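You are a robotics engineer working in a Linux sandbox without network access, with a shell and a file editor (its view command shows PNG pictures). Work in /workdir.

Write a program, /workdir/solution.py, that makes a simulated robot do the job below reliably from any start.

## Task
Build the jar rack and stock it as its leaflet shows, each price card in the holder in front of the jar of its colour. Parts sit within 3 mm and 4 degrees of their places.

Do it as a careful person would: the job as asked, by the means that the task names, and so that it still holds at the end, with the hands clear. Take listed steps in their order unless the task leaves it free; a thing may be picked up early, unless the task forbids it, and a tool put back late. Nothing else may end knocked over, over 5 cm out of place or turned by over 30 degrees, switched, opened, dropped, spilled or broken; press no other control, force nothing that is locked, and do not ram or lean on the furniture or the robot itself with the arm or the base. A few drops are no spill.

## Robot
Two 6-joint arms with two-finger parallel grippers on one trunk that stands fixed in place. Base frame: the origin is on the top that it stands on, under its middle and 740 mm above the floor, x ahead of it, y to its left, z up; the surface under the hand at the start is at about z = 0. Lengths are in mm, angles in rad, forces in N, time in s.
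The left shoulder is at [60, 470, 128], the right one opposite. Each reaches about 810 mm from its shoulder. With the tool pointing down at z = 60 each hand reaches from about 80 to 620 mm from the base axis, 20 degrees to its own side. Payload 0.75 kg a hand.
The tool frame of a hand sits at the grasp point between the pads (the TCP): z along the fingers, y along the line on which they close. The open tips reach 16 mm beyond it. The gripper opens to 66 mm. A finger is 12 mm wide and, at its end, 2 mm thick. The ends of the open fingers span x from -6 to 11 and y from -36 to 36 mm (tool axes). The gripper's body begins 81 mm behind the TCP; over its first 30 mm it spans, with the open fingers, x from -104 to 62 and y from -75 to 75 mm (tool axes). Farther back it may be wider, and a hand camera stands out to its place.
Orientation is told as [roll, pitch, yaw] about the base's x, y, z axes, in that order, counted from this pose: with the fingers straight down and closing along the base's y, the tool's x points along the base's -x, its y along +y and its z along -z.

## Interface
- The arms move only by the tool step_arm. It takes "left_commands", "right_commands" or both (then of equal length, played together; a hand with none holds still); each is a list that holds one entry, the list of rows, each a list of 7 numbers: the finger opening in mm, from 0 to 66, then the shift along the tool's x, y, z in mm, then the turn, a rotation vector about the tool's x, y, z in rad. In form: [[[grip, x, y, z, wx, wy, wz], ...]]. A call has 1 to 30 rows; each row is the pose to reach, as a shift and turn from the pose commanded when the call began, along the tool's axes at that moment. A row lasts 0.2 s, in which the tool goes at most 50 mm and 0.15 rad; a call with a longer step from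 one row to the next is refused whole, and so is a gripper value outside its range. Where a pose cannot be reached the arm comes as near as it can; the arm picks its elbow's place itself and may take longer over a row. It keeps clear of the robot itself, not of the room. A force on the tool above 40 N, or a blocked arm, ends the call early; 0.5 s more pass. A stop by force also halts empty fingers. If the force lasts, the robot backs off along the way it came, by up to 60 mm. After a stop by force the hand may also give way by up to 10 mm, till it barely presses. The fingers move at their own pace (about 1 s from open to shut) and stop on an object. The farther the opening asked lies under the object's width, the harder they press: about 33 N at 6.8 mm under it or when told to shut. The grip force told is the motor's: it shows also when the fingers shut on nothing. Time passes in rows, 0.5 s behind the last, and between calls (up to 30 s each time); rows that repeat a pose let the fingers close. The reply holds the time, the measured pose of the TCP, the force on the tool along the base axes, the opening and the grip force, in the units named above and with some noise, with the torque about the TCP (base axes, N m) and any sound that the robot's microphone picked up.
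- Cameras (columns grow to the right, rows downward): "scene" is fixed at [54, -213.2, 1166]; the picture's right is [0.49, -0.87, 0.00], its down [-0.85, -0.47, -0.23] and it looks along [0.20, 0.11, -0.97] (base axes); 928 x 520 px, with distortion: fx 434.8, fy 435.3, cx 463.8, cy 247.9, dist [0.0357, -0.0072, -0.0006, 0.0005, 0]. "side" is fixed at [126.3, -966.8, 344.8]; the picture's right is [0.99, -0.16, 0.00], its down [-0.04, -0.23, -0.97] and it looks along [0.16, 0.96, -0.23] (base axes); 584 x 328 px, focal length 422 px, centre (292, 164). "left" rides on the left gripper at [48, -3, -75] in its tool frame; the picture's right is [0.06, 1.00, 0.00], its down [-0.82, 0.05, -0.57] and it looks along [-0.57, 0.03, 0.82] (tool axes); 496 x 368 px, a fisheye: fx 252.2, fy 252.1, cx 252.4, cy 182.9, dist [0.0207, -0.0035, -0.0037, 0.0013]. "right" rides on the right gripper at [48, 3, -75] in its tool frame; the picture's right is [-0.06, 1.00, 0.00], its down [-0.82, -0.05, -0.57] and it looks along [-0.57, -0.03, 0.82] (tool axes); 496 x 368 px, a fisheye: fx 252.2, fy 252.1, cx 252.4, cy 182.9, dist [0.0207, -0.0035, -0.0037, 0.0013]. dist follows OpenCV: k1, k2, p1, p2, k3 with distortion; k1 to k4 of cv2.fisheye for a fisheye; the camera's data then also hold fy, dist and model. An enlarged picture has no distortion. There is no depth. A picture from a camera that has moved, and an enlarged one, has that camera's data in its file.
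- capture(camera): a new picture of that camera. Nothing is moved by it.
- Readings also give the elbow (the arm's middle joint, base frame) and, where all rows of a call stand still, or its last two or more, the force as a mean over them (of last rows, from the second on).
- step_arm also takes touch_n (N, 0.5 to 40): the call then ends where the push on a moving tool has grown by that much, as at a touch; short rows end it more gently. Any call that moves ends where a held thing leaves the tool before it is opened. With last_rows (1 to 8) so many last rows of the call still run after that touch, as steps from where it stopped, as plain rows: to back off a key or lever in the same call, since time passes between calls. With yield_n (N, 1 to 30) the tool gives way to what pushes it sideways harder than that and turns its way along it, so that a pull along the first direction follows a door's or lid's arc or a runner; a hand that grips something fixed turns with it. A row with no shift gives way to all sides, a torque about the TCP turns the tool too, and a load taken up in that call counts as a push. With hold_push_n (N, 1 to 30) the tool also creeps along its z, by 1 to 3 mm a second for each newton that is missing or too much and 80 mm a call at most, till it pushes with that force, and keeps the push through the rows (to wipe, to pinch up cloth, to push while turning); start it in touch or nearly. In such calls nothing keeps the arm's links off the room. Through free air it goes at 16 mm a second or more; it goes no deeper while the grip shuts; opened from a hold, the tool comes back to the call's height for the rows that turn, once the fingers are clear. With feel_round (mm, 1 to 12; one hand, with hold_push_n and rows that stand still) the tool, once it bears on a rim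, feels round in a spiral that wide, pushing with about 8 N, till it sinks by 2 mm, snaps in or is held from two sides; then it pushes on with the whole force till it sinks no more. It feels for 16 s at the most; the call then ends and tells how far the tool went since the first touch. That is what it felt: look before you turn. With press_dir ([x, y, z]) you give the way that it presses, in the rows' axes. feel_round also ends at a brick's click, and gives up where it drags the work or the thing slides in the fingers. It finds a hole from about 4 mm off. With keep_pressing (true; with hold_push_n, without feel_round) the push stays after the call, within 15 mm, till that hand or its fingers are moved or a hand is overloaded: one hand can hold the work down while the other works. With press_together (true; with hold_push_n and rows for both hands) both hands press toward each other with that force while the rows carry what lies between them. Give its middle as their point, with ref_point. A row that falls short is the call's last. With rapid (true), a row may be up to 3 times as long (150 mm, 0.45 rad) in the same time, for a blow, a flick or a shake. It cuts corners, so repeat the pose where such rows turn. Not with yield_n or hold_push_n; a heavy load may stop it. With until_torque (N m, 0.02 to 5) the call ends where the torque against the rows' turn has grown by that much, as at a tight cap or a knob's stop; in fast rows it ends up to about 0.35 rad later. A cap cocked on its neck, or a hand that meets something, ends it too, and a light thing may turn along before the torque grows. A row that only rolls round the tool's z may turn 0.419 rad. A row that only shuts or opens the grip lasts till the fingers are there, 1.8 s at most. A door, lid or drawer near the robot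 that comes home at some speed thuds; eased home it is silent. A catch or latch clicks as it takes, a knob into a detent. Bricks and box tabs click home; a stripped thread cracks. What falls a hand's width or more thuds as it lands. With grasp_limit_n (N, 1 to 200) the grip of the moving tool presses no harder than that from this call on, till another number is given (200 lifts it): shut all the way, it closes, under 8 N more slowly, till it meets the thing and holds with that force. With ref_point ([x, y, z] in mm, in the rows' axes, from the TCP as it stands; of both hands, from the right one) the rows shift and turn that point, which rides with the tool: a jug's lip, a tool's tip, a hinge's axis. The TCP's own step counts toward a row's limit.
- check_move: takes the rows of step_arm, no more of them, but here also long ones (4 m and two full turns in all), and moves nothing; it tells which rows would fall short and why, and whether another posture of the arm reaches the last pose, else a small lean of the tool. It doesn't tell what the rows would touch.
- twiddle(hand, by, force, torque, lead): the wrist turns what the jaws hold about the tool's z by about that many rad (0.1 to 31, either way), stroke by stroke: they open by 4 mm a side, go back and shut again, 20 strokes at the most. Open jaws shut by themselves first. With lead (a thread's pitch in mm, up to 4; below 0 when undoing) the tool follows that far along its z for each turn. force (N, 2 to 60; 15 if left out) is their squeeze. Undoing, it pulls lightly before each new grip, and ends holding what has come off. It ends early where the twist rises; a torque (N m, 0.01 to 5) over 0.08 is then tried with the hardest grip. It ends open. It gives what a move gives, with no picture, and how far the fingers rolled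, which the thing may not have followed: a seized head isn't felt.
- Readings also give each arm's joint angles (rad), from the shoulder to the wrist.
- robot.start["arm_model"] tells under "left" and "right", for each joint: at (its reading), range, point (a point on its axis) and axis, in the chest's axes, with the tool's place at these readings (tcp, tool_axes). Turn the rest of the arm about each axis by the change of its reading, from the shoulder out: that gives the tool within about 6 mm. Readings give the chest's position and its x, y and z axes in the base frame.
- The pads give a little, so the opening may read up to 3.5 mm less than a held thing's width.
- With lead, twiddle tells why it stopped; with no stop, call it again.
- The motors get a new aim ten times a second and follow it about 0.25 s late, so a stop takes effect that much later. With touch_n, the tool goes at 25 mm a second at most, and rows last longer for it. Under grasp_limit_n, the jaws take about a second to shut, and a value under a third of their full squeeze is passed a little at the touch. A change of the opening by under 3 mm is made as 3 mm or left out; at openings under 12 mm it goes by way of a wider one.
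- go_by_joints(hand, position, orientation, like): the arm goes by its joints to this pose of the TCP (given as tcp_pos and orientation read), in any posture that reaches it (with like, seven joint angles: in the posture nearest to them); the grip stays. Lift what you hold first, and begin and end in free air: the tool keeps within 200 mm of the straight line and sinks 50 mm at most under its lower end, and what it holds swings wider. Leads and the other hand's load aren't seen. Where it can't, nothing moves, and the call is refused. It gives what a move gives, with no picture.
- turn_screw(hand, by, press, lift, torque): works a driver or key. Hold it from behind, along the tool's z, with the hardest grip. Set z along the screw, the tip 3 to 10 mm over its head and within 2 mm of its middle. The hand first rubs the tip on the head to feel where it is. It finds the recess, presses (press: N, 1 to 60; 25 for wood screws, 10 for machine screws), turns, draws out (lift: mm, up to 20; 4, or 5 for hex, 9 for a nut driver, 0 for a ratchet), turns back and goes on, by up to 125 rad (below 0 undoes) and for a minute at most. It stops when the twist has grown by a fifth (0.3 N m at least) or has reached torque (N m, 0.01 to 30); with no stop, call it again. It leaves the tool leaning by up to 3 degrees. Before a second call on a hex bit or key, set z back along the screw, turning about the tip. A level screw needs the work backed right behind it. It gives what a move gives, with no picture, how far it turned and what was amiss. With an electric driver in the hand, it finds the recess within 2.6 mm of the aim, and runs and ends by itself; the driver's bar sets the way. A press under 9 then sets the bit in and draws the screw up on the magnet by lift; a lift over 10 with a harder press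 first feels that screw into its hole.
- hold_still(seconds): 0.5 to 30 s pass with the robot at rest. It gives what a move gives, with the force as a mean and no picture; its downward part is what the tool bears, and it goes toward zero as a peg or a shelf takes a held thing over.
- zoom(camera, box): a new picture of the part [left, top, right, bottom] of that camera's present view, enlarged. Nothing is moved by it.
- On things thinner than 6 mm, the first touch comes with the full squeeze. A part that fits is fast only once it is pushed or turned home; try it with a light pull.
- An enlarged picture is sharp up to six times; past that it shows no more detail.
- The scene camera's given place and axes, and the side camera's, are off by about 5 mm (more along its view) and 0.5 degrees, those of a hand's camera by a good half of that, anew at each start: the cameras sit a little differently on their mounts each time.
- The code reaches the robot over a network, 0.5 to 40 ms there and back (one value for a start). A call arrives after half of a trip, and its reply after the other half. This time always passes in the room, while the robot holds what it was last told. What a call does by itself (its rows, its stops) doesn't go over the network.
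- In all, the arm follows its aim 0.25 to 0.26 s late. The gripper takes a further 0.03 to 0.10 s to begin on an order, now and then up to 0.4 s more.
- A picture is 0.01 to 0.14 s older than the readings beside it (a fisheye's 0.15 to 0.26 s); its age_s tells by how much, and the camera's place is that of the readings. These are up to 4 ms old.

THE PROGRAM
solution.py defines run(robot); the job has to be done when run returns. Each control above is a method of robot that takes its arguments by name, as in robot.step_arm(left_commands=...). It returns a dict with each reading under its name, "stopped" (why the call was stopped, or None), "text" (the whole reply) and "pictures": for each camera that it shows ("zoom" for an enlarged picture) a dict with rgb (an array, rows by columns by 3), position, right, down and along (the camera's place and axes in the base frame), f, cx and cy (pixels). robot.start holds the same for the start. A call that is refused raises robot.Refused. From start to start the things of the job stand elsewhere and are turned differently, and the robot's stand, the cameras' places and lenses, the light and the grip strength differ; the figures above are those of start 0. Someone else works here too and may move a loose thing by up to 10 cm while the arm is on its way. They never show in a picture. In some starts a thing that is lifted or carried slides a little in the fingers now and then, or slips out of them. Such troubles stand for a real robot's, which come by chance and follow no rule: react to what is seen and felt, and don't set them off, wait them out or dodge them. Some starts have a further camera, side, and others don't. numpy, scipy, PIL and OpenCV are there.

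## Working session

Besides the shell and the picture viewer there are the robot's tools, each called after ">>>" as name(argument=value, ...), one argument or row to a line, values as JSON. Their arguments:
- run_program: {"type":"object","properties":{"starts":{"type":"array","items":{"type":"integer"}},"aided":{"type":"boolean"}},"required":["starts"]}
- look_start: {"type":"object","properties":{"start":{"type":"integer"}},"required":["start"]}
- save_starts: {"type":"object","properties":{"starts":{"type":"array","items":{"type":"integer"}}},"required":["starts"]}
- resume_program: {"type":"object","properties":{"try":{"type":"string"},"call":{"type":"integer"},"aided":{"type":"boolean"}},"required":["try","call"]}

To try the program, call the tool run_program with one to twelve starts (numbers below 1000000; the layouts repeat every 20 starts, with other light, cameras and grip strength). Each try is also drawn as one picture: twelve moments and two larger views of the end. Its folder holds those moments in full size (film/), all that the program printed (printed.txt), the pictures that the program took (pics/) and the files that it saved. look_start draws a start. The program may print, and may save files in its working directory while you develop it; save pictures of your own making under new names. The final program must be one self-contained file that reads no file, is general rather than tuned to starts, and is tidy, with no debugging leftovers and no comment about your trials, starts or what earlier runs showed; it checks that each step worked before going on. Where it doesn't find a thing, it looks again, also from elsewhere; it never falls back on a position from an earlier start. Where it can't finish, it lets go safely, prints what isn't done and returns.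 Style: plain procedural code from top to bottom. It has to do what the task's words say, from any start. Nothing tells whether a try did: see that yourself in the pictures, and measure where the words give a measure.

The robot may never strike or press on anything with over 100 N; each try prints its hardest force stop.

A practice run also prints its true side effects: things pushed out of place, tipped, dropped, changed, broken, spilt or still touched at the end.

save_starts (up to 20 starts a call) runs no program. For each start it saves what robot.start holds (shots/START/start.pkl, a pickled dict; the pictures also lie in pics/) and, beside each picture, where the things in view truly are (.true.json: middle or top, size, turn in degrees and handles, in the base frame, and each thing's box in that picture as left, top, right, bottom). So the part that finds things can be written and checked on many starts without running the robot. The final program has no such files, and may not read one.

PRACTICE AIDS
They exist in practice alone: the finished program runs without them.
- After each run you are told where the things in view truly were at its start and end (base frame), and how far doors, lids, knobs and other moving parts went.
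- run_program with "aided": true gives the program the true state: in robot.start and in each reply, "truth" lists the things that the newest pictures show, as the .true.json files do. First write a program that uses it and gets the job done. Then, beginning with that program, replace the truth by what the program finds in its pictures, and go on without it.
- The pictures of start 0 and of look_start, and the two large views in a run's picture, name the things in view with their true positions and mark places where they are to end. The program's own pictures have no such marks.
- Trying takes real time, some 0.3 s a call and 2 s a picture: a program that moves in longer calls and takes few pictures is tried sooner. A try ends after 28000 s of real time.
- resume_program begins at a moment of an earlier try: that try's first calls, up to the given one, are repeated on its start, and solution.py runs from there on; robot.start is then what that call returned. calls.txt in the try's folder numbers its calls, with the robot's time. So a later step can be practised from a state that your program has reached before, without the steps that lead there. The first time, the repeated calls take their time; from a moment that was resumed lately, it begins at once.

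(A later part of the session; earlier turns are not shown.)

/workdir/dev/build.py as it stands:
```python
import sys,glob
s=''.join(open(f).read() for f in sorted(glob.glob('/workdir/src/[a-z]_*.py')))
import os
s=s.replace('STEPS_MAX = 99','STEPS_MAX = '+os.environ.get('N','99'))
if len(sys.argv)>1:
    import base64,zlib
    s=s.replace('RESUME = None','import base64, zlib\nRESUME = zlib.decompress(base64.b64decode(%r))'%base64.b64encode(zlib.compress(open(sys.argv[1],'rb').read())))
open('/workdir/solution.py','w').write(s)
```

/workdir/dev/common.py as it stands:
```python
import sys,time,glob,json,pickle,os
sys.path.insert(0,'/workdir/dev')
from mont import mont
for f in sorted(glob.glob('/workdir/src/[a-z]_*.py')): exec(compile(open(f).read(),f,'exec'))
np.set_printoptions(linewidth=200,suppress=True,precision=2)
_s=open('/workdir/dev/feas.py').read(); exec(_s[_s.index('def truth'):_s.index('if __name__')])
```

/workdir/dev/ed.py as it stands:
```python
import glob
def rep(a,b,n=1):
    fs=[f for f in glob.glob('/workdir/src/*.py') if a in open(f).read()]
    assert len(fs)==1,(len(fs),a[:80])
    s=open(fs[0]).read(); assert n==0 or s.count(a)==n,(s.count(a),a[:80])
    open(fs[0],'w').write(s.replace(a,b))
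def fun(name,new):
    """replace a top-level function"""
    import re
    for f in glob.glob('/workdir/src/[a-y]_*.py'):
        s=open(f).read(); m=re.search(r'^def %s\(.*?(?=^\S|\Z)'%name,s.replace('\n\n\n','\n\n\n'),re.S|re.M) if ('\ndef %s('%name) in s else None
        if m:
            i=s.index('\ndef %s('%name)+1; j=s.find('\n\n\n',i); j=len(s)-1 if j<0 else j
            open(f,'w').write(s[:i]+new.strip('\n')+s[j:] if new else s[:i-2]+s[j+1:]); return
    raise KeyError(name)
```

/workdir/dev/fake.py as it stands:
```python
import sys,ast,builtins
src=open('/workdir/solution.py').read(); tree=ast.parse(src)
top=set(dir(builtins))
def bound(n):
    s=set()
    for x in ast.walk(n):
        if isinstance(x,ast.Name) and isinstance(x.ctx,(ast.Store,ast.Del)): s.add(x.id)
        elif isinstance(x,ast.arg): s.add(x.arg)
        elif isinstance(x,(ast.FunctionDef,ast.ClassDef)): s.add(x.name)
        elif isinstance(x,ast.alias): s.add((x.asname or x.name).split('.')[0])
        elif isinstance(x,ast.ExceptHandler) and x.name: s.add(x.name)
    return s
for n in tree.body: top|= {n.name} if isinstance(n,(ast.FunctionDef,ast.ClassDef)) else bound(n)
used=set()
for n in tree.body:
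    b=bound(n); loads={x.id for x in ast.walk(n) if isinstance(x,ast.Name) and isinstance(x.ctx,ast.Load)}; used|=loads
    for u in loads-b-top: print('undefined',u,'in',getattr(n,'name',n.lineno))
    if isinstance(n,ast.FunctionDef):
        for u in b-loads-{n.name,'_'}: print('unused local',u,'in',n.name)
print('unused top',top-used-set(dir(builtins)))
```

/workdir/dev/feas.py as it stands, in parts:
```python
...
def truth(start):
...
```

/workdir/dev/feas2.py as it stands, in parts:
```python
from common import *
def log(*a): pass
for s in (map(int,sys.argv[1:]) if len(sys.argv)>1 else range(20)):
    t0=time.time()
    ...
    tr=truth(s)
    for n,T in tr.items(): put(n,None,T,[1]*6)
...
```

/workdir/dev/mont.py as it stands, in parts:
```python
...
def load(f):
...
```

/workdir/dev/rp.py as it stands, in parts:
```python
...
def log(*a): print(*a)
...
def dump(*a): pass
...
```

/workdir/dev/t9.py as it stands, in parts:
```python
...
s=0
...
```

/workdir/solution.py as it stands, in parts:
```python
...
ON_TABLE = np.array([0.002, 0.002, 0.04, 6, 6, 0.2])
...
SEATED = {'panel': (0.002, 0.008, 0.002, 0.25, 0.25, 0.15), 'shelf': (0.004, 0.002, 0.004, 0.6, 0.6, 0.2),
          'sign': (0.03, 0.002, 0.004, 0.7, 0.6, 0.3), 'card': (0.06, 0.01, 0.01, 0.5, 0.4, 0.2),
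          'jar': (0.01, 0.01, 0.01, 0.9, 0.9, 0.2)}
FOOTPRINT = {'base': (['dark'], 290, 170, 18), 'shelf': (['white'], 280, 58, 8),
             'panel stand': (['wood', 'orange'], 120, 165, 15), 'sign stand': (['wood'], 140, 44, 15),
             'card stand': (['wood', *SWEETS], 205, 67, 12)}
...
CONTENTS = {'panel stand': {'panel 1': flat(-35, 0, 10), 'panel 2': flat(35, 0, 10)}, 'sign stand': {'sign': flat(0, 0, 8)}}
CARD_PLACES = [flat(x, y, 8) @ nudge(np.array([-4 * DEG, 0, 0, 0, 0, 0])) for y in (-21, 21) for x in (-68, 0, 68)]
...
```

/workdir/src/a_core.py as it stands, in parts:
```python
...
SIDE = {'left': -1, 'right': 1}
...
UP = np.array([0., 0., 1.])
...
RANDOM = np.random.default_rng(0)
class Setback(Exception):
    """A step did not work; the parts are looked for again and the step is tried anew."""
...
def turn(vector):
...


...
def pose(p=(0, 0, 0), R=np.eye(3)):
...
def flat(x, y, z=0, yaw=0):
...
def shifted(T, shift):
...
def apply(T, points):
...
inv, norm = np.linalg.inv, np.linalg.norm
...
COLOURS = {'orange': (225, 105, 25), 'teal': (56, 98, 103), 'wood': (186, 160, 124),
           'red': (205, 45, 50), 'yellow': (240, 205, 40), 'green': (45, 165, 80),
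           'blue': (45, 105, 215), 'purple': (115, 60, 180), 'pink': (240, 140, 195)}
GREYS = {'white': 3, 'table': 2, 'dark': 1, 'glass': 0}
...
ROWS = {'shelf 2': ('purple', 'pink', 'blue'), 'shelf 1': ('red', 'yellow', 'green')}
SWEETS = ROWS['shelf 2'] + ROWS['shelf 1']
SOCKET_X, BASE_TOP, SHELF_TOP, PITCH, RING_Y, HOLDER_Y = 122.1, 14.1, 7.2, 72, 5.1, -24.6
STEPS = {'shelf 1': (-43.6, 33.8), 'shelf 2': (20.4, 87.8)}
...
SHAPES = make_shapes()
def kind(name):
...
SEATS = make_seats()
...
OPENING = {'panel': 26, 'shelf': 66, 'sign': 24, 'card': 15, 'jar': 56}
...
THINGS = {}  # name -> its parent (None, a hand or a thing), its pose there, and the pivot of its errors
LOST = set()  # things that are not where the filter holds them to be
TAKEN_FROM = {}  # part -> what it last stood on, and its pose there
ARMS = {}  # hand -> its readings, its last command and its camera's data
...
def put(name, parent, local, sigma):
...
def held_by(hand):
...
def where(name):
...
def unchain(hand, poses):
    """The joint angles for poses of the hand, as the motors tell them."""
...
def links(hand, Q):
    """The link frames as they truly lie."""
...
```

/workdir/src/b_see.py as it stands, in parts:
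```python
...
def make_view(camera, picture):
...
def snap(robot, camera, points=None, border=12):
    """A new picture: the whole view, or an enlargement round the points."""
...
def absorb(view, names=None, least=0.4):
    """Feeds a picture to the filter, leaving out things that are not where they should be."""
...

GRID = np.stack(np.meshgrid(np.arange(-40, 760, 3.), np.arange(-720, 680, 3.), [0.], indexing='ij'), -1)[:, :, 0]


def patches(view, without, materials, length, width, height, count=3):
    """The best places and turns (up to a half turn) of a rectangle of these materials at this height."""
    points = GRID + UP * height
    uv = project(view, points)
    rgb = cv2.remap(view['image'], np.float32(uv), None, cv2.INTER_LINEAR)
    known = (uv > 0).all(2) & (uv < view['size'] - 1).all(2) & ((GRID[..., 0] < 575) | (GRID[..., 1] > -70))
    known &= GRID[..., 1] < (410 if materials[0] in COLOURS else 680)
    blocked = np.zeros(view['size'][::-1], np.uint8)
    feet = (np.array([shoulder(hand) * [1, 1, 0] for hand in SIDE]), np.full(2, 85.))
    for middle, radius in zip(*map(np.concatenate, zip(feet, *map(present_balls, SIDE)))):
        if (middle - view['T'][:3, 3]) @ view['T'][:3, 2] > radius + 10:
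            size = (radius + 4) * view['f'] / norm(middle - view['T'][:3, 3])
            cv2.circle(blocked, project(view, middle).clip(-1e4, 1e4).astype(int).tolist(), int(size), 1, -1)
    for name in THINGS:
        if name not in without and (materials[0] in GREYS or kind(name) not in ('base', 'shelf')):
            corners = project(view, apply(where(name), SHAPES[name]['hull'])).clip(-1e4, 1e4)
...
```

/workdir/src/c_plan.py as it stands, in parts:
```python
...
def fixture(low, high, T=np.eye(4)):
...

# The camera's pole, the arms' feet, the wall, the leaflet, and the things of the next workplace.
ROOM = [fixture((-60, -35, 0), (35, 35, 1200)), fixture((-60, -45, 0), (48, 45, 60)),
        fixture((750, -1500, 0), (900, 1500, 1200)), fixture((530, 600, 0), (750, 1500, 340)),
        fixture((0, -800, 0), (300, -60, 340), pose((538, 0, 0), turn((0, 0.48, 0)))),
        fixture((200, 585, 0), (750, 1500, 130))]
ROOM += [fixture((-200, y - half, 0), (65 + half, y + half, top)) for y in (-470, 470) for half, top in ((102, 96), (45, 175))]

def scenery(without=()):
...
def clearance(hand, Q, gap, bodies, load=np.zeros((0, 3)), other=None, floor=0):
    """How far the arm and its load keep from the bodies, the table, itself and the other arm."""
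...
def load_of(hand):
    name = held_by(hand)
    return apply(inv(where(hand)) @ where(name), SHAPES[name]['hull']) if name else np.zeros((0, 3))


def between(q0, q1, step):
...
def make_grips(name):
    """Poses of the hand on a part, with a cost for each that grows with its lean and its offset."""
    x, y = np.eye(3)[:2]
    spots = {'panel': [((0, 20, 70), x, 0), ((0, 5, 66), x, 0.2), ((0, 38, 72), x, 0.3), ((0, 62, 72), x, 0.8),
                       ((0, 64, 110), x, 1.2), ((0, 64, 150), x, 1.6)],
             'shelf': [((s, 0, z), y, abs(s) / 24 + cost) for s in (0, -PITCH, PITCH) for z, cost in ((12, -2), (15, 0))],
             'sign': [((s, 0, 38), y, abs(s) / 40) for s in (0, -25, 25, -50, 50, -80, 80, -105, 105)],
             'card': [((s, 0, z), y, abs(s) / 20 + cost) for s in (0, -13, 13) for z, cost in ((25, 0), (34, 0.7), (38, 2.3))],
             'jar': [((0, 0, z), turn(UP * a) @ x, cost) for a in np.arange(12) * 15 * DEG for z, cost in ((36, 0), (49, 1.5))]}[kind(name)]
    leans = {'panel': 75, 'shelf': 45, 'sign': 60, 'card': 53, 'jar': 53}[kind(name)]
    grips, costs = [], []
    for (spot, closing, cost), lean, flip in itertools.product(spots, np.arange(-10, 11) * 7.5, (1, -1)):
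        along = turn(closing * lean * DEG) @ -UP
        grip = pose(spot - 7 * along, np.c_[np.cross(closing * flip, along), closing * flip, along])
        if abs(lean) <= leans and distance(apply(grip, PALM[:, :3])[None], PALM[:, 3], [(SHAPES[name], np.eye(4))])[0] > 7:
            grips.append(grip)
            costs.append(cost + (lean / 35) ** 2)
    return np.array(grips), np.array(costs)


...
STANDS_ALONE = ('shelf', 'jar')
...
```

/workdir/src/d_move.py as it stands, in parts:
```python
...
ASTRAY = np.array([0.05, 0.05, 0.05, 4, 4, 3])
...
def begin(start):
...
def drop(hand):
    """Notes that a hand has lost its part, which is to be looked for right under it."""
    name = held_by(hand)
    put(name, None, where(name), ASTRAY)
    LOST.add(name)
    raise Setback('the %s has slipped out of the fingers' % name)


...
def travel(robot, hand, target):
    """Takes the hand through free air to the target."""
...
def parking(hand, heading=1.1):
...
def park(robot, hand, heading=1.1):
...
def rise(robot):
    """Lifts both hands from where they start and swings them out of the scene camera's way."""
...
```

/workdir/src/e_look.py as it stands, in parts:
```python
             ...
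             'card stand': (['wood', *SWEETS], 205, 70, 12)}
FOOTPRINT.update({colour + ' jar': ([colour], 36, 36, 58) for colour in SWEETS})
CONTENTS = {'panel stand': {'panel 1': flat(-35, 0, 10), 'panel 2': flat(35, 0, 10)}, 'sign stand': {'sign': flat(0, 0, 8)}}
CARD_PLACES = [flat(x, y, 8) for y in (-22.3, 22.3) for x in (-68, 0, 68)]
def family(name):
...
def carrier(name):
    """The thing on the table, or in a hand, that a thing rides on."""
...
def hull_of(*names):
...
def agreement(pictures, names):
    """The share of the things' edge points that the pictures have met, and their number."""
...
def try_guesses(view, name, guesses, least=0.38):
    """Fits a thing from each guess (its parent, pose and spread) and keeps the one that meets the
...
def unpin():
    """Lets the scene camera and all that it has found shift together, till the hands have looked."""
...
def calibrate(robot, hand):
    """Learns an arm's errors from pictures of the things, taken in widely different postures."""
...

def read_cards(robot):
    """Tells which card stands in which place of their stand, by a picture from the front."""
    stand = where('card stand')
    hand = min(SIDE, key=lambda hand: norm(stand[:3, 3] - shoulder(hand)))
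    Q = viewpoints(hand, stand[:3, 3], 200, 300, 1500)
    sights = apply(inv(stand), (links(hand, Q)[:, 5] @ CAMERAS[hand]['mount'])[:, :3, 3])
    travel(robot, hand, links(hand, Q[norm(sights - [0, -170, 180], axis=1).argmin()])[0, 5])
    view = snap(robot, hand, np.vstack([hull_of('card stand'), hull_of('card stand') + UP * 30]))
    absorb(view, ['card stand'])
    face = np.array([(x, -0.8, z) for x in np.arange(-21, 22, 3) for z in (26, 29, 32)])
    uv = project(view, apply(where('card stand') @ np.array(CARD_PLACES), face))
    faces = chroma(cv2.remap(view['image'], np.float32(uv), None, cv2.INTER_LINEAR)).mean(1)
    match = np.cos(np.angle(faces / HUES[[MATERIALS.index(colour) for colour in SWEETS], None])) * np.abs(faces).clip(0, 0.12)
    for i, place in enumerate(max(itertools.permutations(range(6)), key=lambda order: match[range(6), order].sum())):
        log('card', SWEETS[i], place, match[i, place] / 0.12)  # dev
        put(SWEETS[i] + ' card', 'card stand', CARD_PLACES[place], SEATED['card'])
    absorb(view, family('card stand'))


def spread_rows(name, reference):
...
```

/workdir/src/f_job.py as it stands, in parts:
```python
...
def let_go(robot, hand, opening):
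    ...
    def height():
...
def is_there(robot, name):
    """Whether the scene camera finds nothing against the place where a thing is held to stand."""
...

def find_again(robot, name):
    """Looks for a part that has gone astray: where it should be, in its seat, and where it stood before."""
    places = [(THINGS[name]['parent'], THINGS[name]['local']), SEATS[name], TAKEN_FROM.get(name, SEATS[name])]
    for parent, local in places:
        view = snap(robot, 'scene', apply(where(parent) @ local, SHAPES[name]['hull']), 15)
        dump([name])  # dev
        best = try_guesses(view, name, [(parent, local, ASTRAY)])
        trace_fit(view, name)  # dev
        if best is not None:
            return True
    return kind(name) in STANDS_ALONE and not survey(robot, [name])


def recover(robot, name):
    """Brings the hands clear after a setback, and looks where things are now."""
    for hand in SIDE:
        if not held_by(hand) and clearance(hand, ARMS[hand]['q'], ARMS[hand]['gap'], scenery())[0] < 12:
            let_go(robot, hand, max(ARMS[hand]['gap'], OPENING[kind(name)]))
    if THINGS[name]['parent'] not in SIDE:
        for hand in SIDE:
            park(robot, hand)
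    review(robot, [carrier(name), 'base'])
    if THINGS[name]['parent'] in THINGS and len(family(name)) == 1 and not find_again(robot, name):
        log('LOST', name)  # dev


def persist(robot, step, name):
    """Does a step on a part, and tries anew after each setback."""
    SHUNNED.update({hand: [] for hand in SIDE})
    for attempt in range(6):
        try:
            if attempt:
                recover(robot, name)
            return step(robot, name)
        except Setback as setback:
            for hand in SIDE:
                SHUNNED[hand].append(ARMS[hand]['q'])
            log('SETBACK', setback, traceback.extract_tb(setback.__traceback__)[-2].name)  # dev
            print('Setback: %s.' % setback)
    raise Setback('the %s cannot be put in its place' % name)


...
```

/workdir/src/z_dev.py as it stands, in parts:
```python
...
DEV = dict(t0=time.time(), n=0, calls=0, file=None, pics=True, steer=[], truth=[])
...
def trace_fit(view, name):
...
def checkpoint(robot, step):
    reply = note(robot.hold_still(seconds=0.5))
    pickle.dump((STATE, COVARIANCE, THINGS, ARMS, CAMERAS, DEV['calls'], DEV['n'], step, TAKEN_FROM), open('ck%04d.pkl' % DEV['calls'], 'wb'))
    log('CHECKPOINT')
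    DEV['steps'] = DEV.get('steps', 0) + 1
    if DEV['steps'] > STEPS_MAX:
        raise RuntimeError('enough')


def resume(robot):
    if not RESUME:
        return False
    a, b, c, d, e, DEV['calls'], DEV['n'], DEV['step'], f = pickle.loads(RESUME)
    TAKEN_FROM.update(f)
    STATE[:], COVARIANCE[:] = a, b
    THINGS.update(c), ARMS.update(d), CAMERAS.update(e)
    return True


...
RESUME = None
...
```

```bash
cd /workdir; cat > /tmp/e3.py <<'EOF'
from ed import *
rep("for s in (0, -13, 13) for z, cost in ((25, 0), (34, 0.7), (38, 2.3))]","for s in (0, -12, 12, -18, 18) for z, cost in ((25, 0), (34, 0.7), (38, 2.3))]")
rep("y, abs(s) / 20 + cost)","y, (s / 15) ** 2 + cost)")
EOF
PYTHONPATH=dev python3 /tmp/e3.py; cd dev; OMP_NUM_THREADS=1 python3 t9.py | grep -v "^\[(" | head -30;  OMP_NUM_THREADS=1 python3 feas2.py 0 13
```

```text
496
([-12, 25], 7, -1) ([18, 25], -53, 1) 7.4 True
([-12, 34], 7, -1) ([18, 25], -53, 1) 7.5 True
([-12, 34], 15, -1) ([18, 25], -53, 1) 7.7 True
([-12, 25], 15, -1) ([18, 25], -53, 1) 7.7 True
([-12, 34], 15, 1) ([18, 25], -53, 1) 7.7 True
([-12, 25], 15, 1) ([18, 25], -53, 1) 7.9 False
([-12, 25], 7, -1) ([18, 34], -53, 1) 8.1 True
([-12, 34], 7, -1) ([18, 34], -53, 1) 8.2 True
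([-18, 34], 0, -1) ([18, 25], -53, 1) 8.2 False
([-12, 25], 23, -1) ([18, 25], -53, 1) 8.2 True
([-18, 25], 7, -1) ([18, 25], -53, 1) 8.2 True
([-12, 34], 23, -1) ([18, 25], -53, 1) 8.3 True
([-18, 34], 7, -1) ([18, 25], -53, 1) 8.3 True
([-12, 34], 23, 1) ([18, 25], -53, 1) 8.3 True
([-12, 34], 15, -1) ([18, 34], -53, 1) 8.4 True
([-12, 25], 15, -1) ([18, 34], -53, 1) 8.4 True
([-12, 34], 15, 1) ([18, 34], -53, 1) 8.4 False
([-18, 25], 15, -1) ([18, 25], -53, 1) 8.5 True
([-18, 34], 15, -1) ([18, 25], -53, 1) 8.5 True
([-18, 34], 15, 1) ([18, 25], -53, 1) 8.6 True
([-12, 25], 23, 1) ([18, 25], -53, 1) 8.6 True
([-18, 25], 15, 1) ([18, 25], -53, 1) 8.8 True
([-18, 25], 0, -1) ([18, 34], -53, 1) 8.8 False
([-12, 25], 23, -1) ([18, 34], -53, 1) 8.9 True
([-12, 34], 15, -1) ([18, 25], -53, -1) 8.9 True
([-12, 25], 15, -1) ([18, 25], -53, -1) 8.9 True
([-18, 25], 7, -1) ([18, 34], -53, 1) 8.9 True
([-12, 34], 23, -1) ([18, 34], -53, 1) 9.0 True
([-18, 34], 7, -1) ([18, 34], -53, 1) 9.0 True
0  paL0 paL1 shL2 shL1 siR10p caR15p caR14p caR12p caR10p caR10p caR10p jaR7r jaR7r blu? jaR7r jaR7r jaR7r 24s
13  paL0 paL8p shL1 shL2 siR3 caR10 caR5 caR3 caR1 caR1 caR1 jaR3 jaR1 blu? jaR1 jaR1 jaR1 16s
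```

```bash
cd /workdir; grep -h " card [a-z]* [0-9] " runs/024*/log.txt | awk '{print $6}' | sort -n | head -5 | tr '\n' ' '; cat > /tmp/e4.py <<'EOF'
from ed import *
rep('''    put(name, None, where(name), ASTRAY)
''','''    put(name, None, where(name) * [[1], [1], [0], [1]] + np.diag([0, 0, 1, 0]), ASTRAY)
''')
rep('''    name = held_by(hand)
    put(name, None, where(name) * [[1], [1], [0], [1]] + np.diag([0, 0, 1, 0]), ASTRAY)
''','''    name = held_by(hand)
    T = where(name)
    put(name, None, flat(*T[:2, 3], 0, np.arctan2(T[1, 0], T[0, 0])), ASTRAY)
''')
rep('''def patches(view, without, materials, length, width, height, count=3):''','''def patches(view, without, left, materials, length, width, height, count=4):''')
rep('''    """The best places and turns (up to a half turn) of a rectangle of these materials at this height."""''','''    """The best places and turns (up to a half turn) of a rectangle of these materials at this height,
    no farther left than given."""''')
rep('''    known &= GRID[..., 1] < (410 if materials[0] in COLOURS else 680)
''','''    known &= GRID[..., 1] < left + 270 * (materials[0] in GREYS)
''')
rep("np.arange(-720, 680, 3.)","np.arange(-570, 780, 3.)")
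fun('find_in','''
def find_in(robot, view, name, left):
    """Looks for a thing that stands upright on the table, first in the view and then enlarged.
    One that was found before is also looked for all round its last place."""
    spread, last = ON_TABLE * [1, 1, kind(name) != 'jar', 1, 1, 1], where(name)
    for _, x, y, yaw in patches(view, family(name), left, *FOOTPRINT.get(name) or FOOTPRINT[kind(name)]):
        poses = [flat(x, y, 0, yaw), flat(x, y, 0, yaw + np.pi)]
        if name in ('sign stand', 'card stand') or kind(name) == 'jar':
            poses = [max(poses, key=lambda T: T[:3, 1] @ T[:3, 3])]
        around = apply(np.array(poses), SHAPES[name]['hull']).reshape(-1, 3)
        close = snap(robot, view['camera'], np.vstack([around, around + UP * (190 if name == 'panel stand' else 20)]))
        if try_guesses(close, name, [(None, T, spread) for T in poses]):
            return True
    if last[2, 3] < -100 or kind(name) in ('shelf', 'jar'):
        return False
    poses = [shifted(last, (x, y, 0)) for x, y in itertools.product(range(-80, 81, 40), repeat=2)]
    close = snap(robot, view['camera'], apply(np.array(poses), SHAPES[name]['hull']).reshape(-1, 3))
    return try_guesses(close, name, [(None, T, spread * [1, 1, 3, 2.5, 2.5, 1]) for T in poses], 0.5)
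''')
fun('survey','''
def overview(robot, number):
    """A picture of the table: by the scene camera with the arms turned aside in one of three ways,
    or by a hand's camera from one of six places."""
    for hand in SIDE:
        park(robot, hand, (1.1, 0.2, 1.9)[number] if number < 3 else 1.1)
    if number < 3:
        return snap(robot, 'scene')
    hand, (heading, reach) = list(SIDE)[number % 2], ((-0.9, 400), (-0.2, 380), (-1.2, 280))[number // 2 % 3]
    travel(robot, hand, parking(hand, heading) @ pose((270 - reach, 0, -20), turn((0, 0.35, 0))))
    return snap(robot, hand)


def survey(robot, names):
    """Finds things on the table, and returns those that are not to be seen from anywhere."""
    missing = list(names)
    for name in missing:
        if name not in THINGS:
            put(name, None, flat(0, 0, -500), ON_TABLE)
            for part, local in CONTENTS.get(name, {}).items():
                put(part, name, local, 1.5 * np.array(SEATED[kind(part)]))
    for number in range(9):
        view = overview(robot, number)
        missing = [name for name in missing if not find_in(robot, view, name, 410 if number < 2 else 540)]
        if not missing:
            break
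    NEIGHBOUR[1, 3] = max(NEIGHBOUR[1, 3] if len(names) < 6 else 0, hull_of(*THINGS)[:, 1].max() + 40)
    return missing
''')
rep('''# The camera's pole, the arms' feet, the wall, the leaflet, and the things of the next workplace.
ROOM = [fixture((-60, -35, 0), (35, 35, 1200)), fixture((-60, -45, 0), (48, 45, 60)),
        fixture((750, -1500, 0), (900, 1500, 1200)), fixture((530, 600, 0), (750, 1500, 340)),
        fixture((0, -800, 0), (300, -60, 340), pose((538, 0, 0), turn((0, 0.48, 0)))),
        fixture((200, 585, 0), (750, 1500, 130))]
''','''# The camera's pole, the wall, the leaflet, the next workplace (just beyond this job's things) and the arms' feet.
NEIGHBOUR = flat(0, 450)
ROOM = [fixture((-60, -35, 0), (35, 35, 1200)), fixture((-60, -45, 0), (48, 45, 60)),
        fixture((750, -1500, 0), (900, 1500, 1200)),
        fixture((0, -800, 0), (300, -60, 340), pose((538, 0, 0), turn((0, 0.48, 0)))),
        fixture((190, 0, 0), (750, 900, 130), NEIGHBOUR), fixture((530, 20, 0), (750, 900, 340), NEIGHBOUR)]
''')
rep("max(NEIGHBOUR[1, 3] if len(names) < 6 else 0, hull_of","max(NEIGHBOUR[1, 3], hull_of")
rep('''        put(SWEETS[i] + ' card', 'card stand', CARD_PLACES[place], SEATED['card'])
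''','''        if match[i, place] < 0.04:
            raise Setback('the %s card is not to be seen' % SWEETS[i])
        put(SWEETS[i] + ' card', 'card stand', CARD_PLACES[place], 1.3 * np.array(SEATED['card']))
''')
rep('''def read_cards(robot):
    """Tells which card stands in which place of their stand, by a picture from the front."""
    stand = where('card stand')''','''def read_cards(robot, name):
    """Tells which card stands in which place of their stand, by a picture from the front."""
    stand = where(name)''')
rep('''    view = snap(robot, hand, np.vstack([hull_of('card stand'), hull_of('card stand') + UP * 30]))
    absorb(view, ['card stand'])
''','''    view = snap(robot, hand, np.vstack([hull_of(name), hull_of(name) + UP * 30]))
    if absorb(view, [name])[name][0] < 0.3:
        raise Setback('the card stand is not where it was')
''')
rep("apply(where('card stand') @ np.array(CARD_PLACES), face)","apply(where(name) @ np.array(CARD_PLACES), face)")
rep("' card', 'card stand', CARD_PLACES[place]","' card', name, CARD_PLACES[place]")
rep("absorb(view, family('card stand'))","absorb(view, family(name))")
fun('find_again','''
def find_again(robot, name):
    """Looks for a part that has gone astray: where it is held to be, in its seat, and where it stood before."""
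    places = [(THINGS[name]['parent'], THINGS[name]['local']), SEATS[name], TAKEN_FROM.get(name, SEATS[name])]
    for parent, local in places:
        view = snap(robot, 'scene', apply(where(parent) @ local, SHAPES[name]['hull']), 15)
        dump([name])  # dev
        found = try_guesses(view, name, [(parent, local, ASTRAY if parent else ON_TABLE)], 0.45)
        trace_fit(view, name)  # dev
        if found:
            return True
    return kind(name) in STANDS_ALONE and not survey(robot, [name])
''')
fun('recover','''
def recover(robot, name):
    """Brings the hands clear after a setback, and looks where things are now."""
    for hand in SIDE:
        if not held_by(hand) and clearance(hand, ARMS[hand]['q'], ARMS[hand]['gap'], scenery())[0] < 12:
            let_go(robot, hand, max(ARMS[hand]['opening'], OPENING.get(kind(name), 0)))
    if THINGS[name]['parent'] not in SIDE:
        for hand in SIDE:
            park(robot, hand)
    if (name in LOST or THINGS[name]['parent'] in THINGS) and len(family(name)) == 1:
        if not find_again(robot, name):
            log('LOST', name)  # dev
    review(robot, [carrier(name), 'base'])
    if name in LOST:
        raise Setback('the %s is not to be seen' % name)
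''')
rep("        except Setback as setback:\n            for hand","        except (Setback, robot.Refused) as setback:\n            for hand")
fun('run','''
def get_ready(robot):
    """Finds the things of the job, and learns the errors of the arms and the cameras."""
    begin(robot.start)
    rise(robot)
    missing = survey(robot, ['base', 'panel stand', 'card stand', 'sign stand', *ROWS, *JARS])
    if missing:
        raise Setback('not found: ' + ', '.join(missing))
    unpin()
    for hand in SIDE:
        calibrate(robot, hand)
    persist(robot, read_cards, 'card stand')


def build(robot):
    """Seats the parts in the leaflet's order. The cards are checked again before and after the jars."""
    frame = [name for name in SEATS if name not in CARDS + JARS]
    for step, name in enumerate(frame + CARDS + CARDS + JARS):
        if step < DEV.get('step', 0): continue  # dev
        checkpoint(robot, step)  # dev
        if THINGS[name]['parent'] != SEATS[name][0]:
            persist(robot, review, carrier(name))
        persist(robot, deliver, name)
    checkpoint(robot, 99)  # dev
    for _ in range(4):
        leaning = [card for card in CARDS if not persist(robot, sits, card)]
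        if not leaning:
            return
        for card in leaning:
            jar = card.replace('card', 'jar')
            persist(robot, set_aside, jar)
            persist(robot, deliver, card)
            persist(robot, deliver, jar)
    raise Setback('the cards do not stay upright')


def stand_clear(robot):
    """Sets down whatever a hand still holds, and parks the hands."""
    for hand in SIDE:
        if held_by(hand):
            persist(robot, set_aside, held_by(hand))
    for hand in SIDE:
        if clearance(hand, ARMS[hand]['q'], ARMS[hand]['gap'], scenery())[0] < 12:
            let_go(robot, hand, ARMS[hand]['opening'])
        park(robot, hand)


def run(robot):
    try:
        if not resume(robot):  # dev
            get_ready(robot)
        build(robot)
        print('The rack is built and stocked.')
    except (Setback, robot.Refused) as setback:
        log('GIVE UP', setback)  # dev
        undone = [name for name, seat in SEATS.items() if THINGS.get(name, {}).get('parent') != seat[0]]
        print('Giving up: %s. Not in place: %s.' % (setback, ', '.join(undone) or 'nothing else'))
    try:
        stand_clear(robot)
    except (Setback, robot.Refused) as setback:
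        print('The hands could not be brought clear: %s.' % setback)
''')
rep('''SOCKET_X, BASE_TOP''','''CARDS, JARS = ([colour + what for colour in SWEETS] for what in (' card', ' jar'))
SOCKET_X, BASE_TOP''')
rep("FOOTPRINT.update({colour + ' jar': ([colour], 36, 36, 58) for colour in SWEETS})","FOOTPRINT.update({jar: ([colour], 36, 36, 58) for colour, jar in zip(SWEETS, JARS)})")
fun('review','''
def review(robot, *names):
    """Checks with the scene camera that the things on the table are in their places, the named
    ones closely, and finds again those that have been moved."""
    shares = absorb(snap(robot, 'scene'))
    on_table = [name for name in THINGS if THINGS[name]['parent'] is None and name not in LOST]
    seen = {name: agreement([shares], family(name)) for name in on_table}
    moved = [name for name in on_table if (name in names or seen[name][0] < 0.3 < 0.15 * seen[name][1]) and not is_there(robot, name)]
    if moved:
        log('moved', moved)  # dev
        for name in survey(robot, moved):
            print('The %s is not to be seen.' % name)
''')
rep("review(robot, [carrier(name), 'base'])","review(robot, carrier(name), 'base')")
rep("step, TAKEN_FROM), open","step, TAKEN_FROM, NEIGHBOUR), open")
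rep("DEV['step'], f = pickle.loads(RESUME)","DEV['step'], f, NEIGHBOUR[:] = pickle.loads(RESUME)")
EOF
PYTHONPATH=dev python3 /tmp/e4.py && python3 dev/build.py && python3 dev/fake.py
cat > dev/tdet.py <<'EOF'
from rp import *
runs=sorted(glob.glob('/workdir/runs/024_*'))
for r in runs:
    s=int(r.split('start')[1]); run=os.path.basename(r)
    st=pickle.load(open(f'/workdir/shots/{s%20}/start.pkl','rb')); begin(st); tr=truth(s%20)
    f=sorted(glob.glob(r+'/pics/00[1-9]_scene.png'))[0]; p=json.load(open(f[:-3]+'json')); p['rgb']=cv2.imread(f)[:,:,::-1]
    for h in SIDE: ARMS[h]['q']=unchain(h,shifted(parking(h),UP*30))[0]
    v=make_view('scene',p); line=''
    for n,sp in FOOTPRINT.items():
        ks=patches(v,[],410,*sp)
        for m in [m for m in tr if m==n or (n=='shelf' and 'shelf' in m)]:
            T=tr[m]; yaw=np.arctan2(T[1,0],T[0,0])
            hit=[i for i,k in enumerate(ks) if np.hypot(k[1]-T[0,3],k[2]-T[1,3])<30 and (sp[1]==sp[2] or abs(np.sin(k[3]-yaw))<0.15)]
            line+=' %s:'%m[:3]+('%d/%.0f'%(hit[0],ks[hit[0]][0]*10) if hit else '---')
    print(s,line,flush=True)
EOF
cd dev; OMP_NUM_THREADS=1 python3 tdet.py
```

```text
0.01 0.22 0.42 0.44 0.57 unused local head in trace_move
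unused local reply in checkpoint
unused local robot in resume
unused top {'os'}
0  bas:0/7 she:0/9 she:1/9 pan:0/6 sig:2/5 car:0/7 pur:0/8 pin:0/8 red:0/7 yel:0/8 gre:0/7
10  bas:0/8 she:0/10 she:1/9 pan:0/8 sig:2/5 car:0/7 pur:0/8 pin:0/8 red:0/8 yel:0/8 gre:0/7
11  bas:0/7 she:1/9 she:0/9 pan:0/7 sig:--- car:0/7 pur:0/5 pin:0/7 red:0/6 yel:0/8 gre:0/8
12  bas:0/7 she:1/9 she:0/9 pan:0/7 sig:2/6 car:1/5 pur:--- pin:--- red:0/8 yel:0/9 gre:0/4
13  bas:--- she:0/9 she:1/8 pan:0/7 sig:3/5 car:0/7 pur:0/8 pin:0/8 red:0/8 yel:0/8 gre:0/2
15  bas:0/6 she:0/9 she:1/9 pan:0/8 sig:3/6 car:0/7 pur:0/4 pin:0/7 red:0/7 yel:0/8 gre:0/7
2  bas:0/7 she:1/8 she:0/10 pan:0/7 sig:1/7 car:0/8 pur:0/5 pin:0/8 red:0/4 yel:0/7 gre:0/4
3  bas:0/6 she:0/9 she:1/8 pan:0/8 sig:2/6 car:0/7 pur:0/8 pin:0/7 red:0/8 yel:0/8 gre:0/8
4  bas:0/8 she:0/9 she:1/9 pan:0/8 sig:0/7 car:0/8 pur:0/6 pin:0/7 red:0/3 yel:0/8 gre:0/4
5  bas:0/7 she:1/8 she:0/9 pan:0/6 sig:2/5 car:0/7 pur:0/8 pin:0/8 red:0/8 yel:0/8 gre:0/7
8  bas:0/7 she:1/8 she:0/9 pan:0/8 sig:--- car:0/7 pur:0/5 pin:0/7 red:0/4 yel:0/8 gre:0/4
9  bas:0/7 she:0/10 she:1/10 pan:0/7 sig:1/6 car:0/7 pur:0/8 pin:0/7 red:0/8 yel:0/8 gre:0/8
```

```bash
cd /workdir; grep " card [a-z]* [0-9] " runs/024*/log.txt | awk '$7<0.6' | cut -c1-80; S=1 python3 dev/mont.py 1 runs/024_start13/pics/006_scene.png
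```

```text
runs/024_start10/log.txt:  59  132 card purple 4 0.57
runs/024_start10/log.txt:  59  132 card blue 3 0.01
runs/024_start2/log.txt:  56  125 card blue 3 0.59
runs/024_start4/log.txt:  55  131 card purple 4 0.42
runs/024_start4/log.txt:  55  131 card blue 3 0.44
runs/024_start5/log.txt:  56  135 card green 0 0.22
```

View /workdir/pics/a.png

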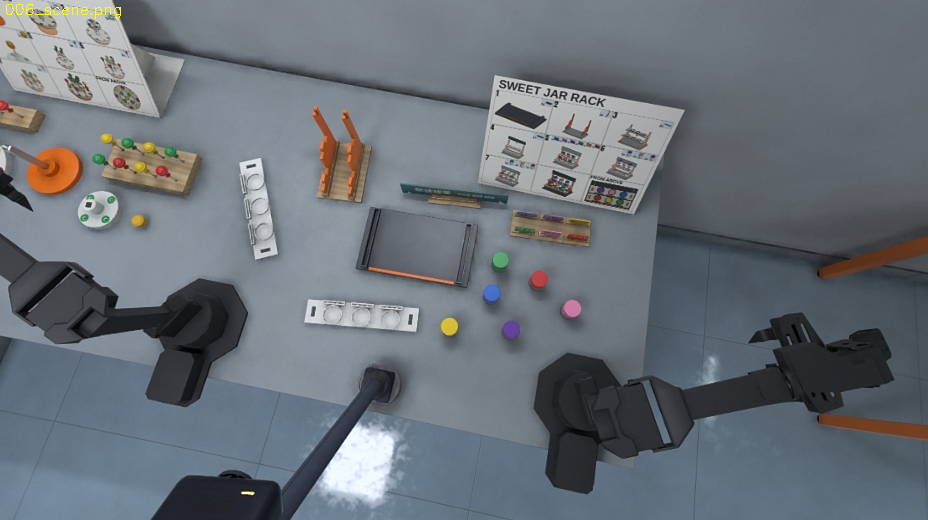

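```bash
cd /workdir; cat > /tmp/e5.py <<'EOF'
from ed import *
rep('''    for _, x, y, yaw in patches(view, family(name), left, *FOOTPRINT.get(name) or FOOTPRINT[kind(name)]):
        poses = [flat(x, y, 0, yaw), flat(x, y, 0, yaw + np.pi)]
''','''    places = [(*patch, 0) for patch in patches(view, family(name), left, *FOOTPRINT.get(name) or FOOTPRINT[kind(name)])]
    if name == 'base':
        places += [(*patch, 79.3) for patch in patches(view, family(name), left, *BASE_STRIP)]
    for _, x, y, yaw, offset in sorted(places, reverse=True):
        poses = [flat(x, y, 0, yaw + half) @ flat(0, offset) for half in (0, np.pi)]
''')
rep('''CONTENTS = {''','''BASE_STRIP = (['orange'], 220, 6, 17)
CONTENTS = {''')
rep('''    for i, place in enumerate(max(itertools.permutations(range(6)), key=lambda order: match[range(6), order].sum())):
        log('card', SWEETS[i], place, match[i, place] / 0.12)  # dev
        if match[i, place] < 0.04:
            raise Setback('the %s card is not to be seen' % SWEETS[i])
        put(SWEETS[i] + ' card', name, CARD_PLACES[place], 1.3 * np.array(SEATED['card']))
''','''    order = max(itertools.permutations(range(6)), key=lambda order: match[range(6), order].sum())
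    log('cards', order, match[range(6), order] / 0.12)  # dev
    if (match[range(6), order] < 0.035).sum() > 1:
        raise Setback('the cards cannot be told apart')
    for card, place in zip(CARDS, order):
        put(card, name, CARD_PLACES[place], 1.3 * np.array(SEATED['card']))
''')
rep('''    travel(robot, hand, links(hand, Q[norm(sights - [0, -170, 180], axis=1).argmin()])[0, 5])
''','''    travel(robot, hand, links(hand, Q[norm(sights - RANDOM.normal([0, -170, 180], 20), axis=1).argmin()])[0, 5])
''')
EOF
PYTHONPATH=dev python3 /tmp/e5.py && python3 dev/build.py && python3 dev/fake.py; cd dev; sed -i "s/    for n,sp in FOOTPRINT.items():/    T=tr['base']@flat(0,-79.3); print([(round(k[0],2),int(np.hypot(k[1]-T[0,3],k[2]-T[1,3]))) for k in patches(v,[],410,*BASE_STRIP)]); continue\n    for n,sp in FOOTPRINT.items():/" tdet.py; OMP_NUM_THREADS=1 python3 tdet.py
```

```text
unused local head in trace_move
unused local reply in checkpoint
unused local robot in resume
unused top {'os'}
[(0.42, 418), (0.42, 326), (0.41, 477), (0.41, 363)]
[(0.8, 380), (0.71, 356), (0.6, 430), (0.54, 425)]
[(0.58, 517), (0.49, 542), (0.46, 607), (0.42, 575)]
[(0.63, 345), (0.56, 371), (0.49, 447), (0.44, 9)]
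[(0.46, 358), (0.43, 411), (0.43, 364), (0.41, 509)]
[(0.77, 474), (0.64, 445), (0.55, 500), (0.54, 532)]
[(0.42, 14), (0.42, 305), (0.37, 264), (0.35, 308)]
[(0.77, 462), (0.7, 417), (0.52, 467), (0.47, 407)]
[(0.59, 412), (0.42, 388), (0.38, 488), (0.31, 442)]
[(0.46, 266), (0.44, 328), (0.43, 398), (0.42, 361)]
[(0.68, 442), (0.61, 402), (0.48, 390), (0.42, 352)]
[(0.71, 316), (0.59, 268), (0.57, 306), (0.56, 365)]
```

```bash
cd /workdir; cat > /tmp/e6.py <<'EOF'
from ed import *
rep("['base', 'panel stand', 'card stand', 'sign stand', *ROWS, *JARS]","['panel stand', 'card stand', 'sign stand', 'base', *ROWS, *JARS]")
EOF
PYTHONPATH=dev python3 /tmp/e6.py; cd dev; sed -i "s/    T=tr\['base'\]/    [put(n,None,tr[n],ON_TABLE) for n in ('panel 1','panel 2','panel stand','card stand','sign stand')]; T=tr['base']/" tdet.py; OMP_NUM_THREADS=1 python3 tdet.py
```

```text
[(0.35, 6), (0.21, 90), (0.18, 98)]
[(0.4, 6), (0.22, 94), (0.22, 98)]
[(0.29, 639), (0.27, 21), (0.19, 607), (0.17, 698)]
[(0.44, 9), (0.3, 96), (0.19, 96)]
[(0.17, 5)]
[(0.43, 8), (0.27, 86), (0.24, 589), (0.24, 504)]
[(0.42, 14), (0.26, 100), (0.21, 93)]
[(0.27, 43), (0.22, 559), (0.22, 470), (0.21, 538)]
[(0.27, 11), (0.17, 105)]
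[]
[(0.4, 3), (0.23, 92), (0.2, 99)]
[(0.34, 2), (0.22, 96), (0.16, 93)]
```

```bash
cd /workdir; python3 dev/build.py && python3 dev/fake.py
```

```text
unused local head in trace_move
unused local reply in checkpoint
unused local robot in resume
unused top {'os'}
```

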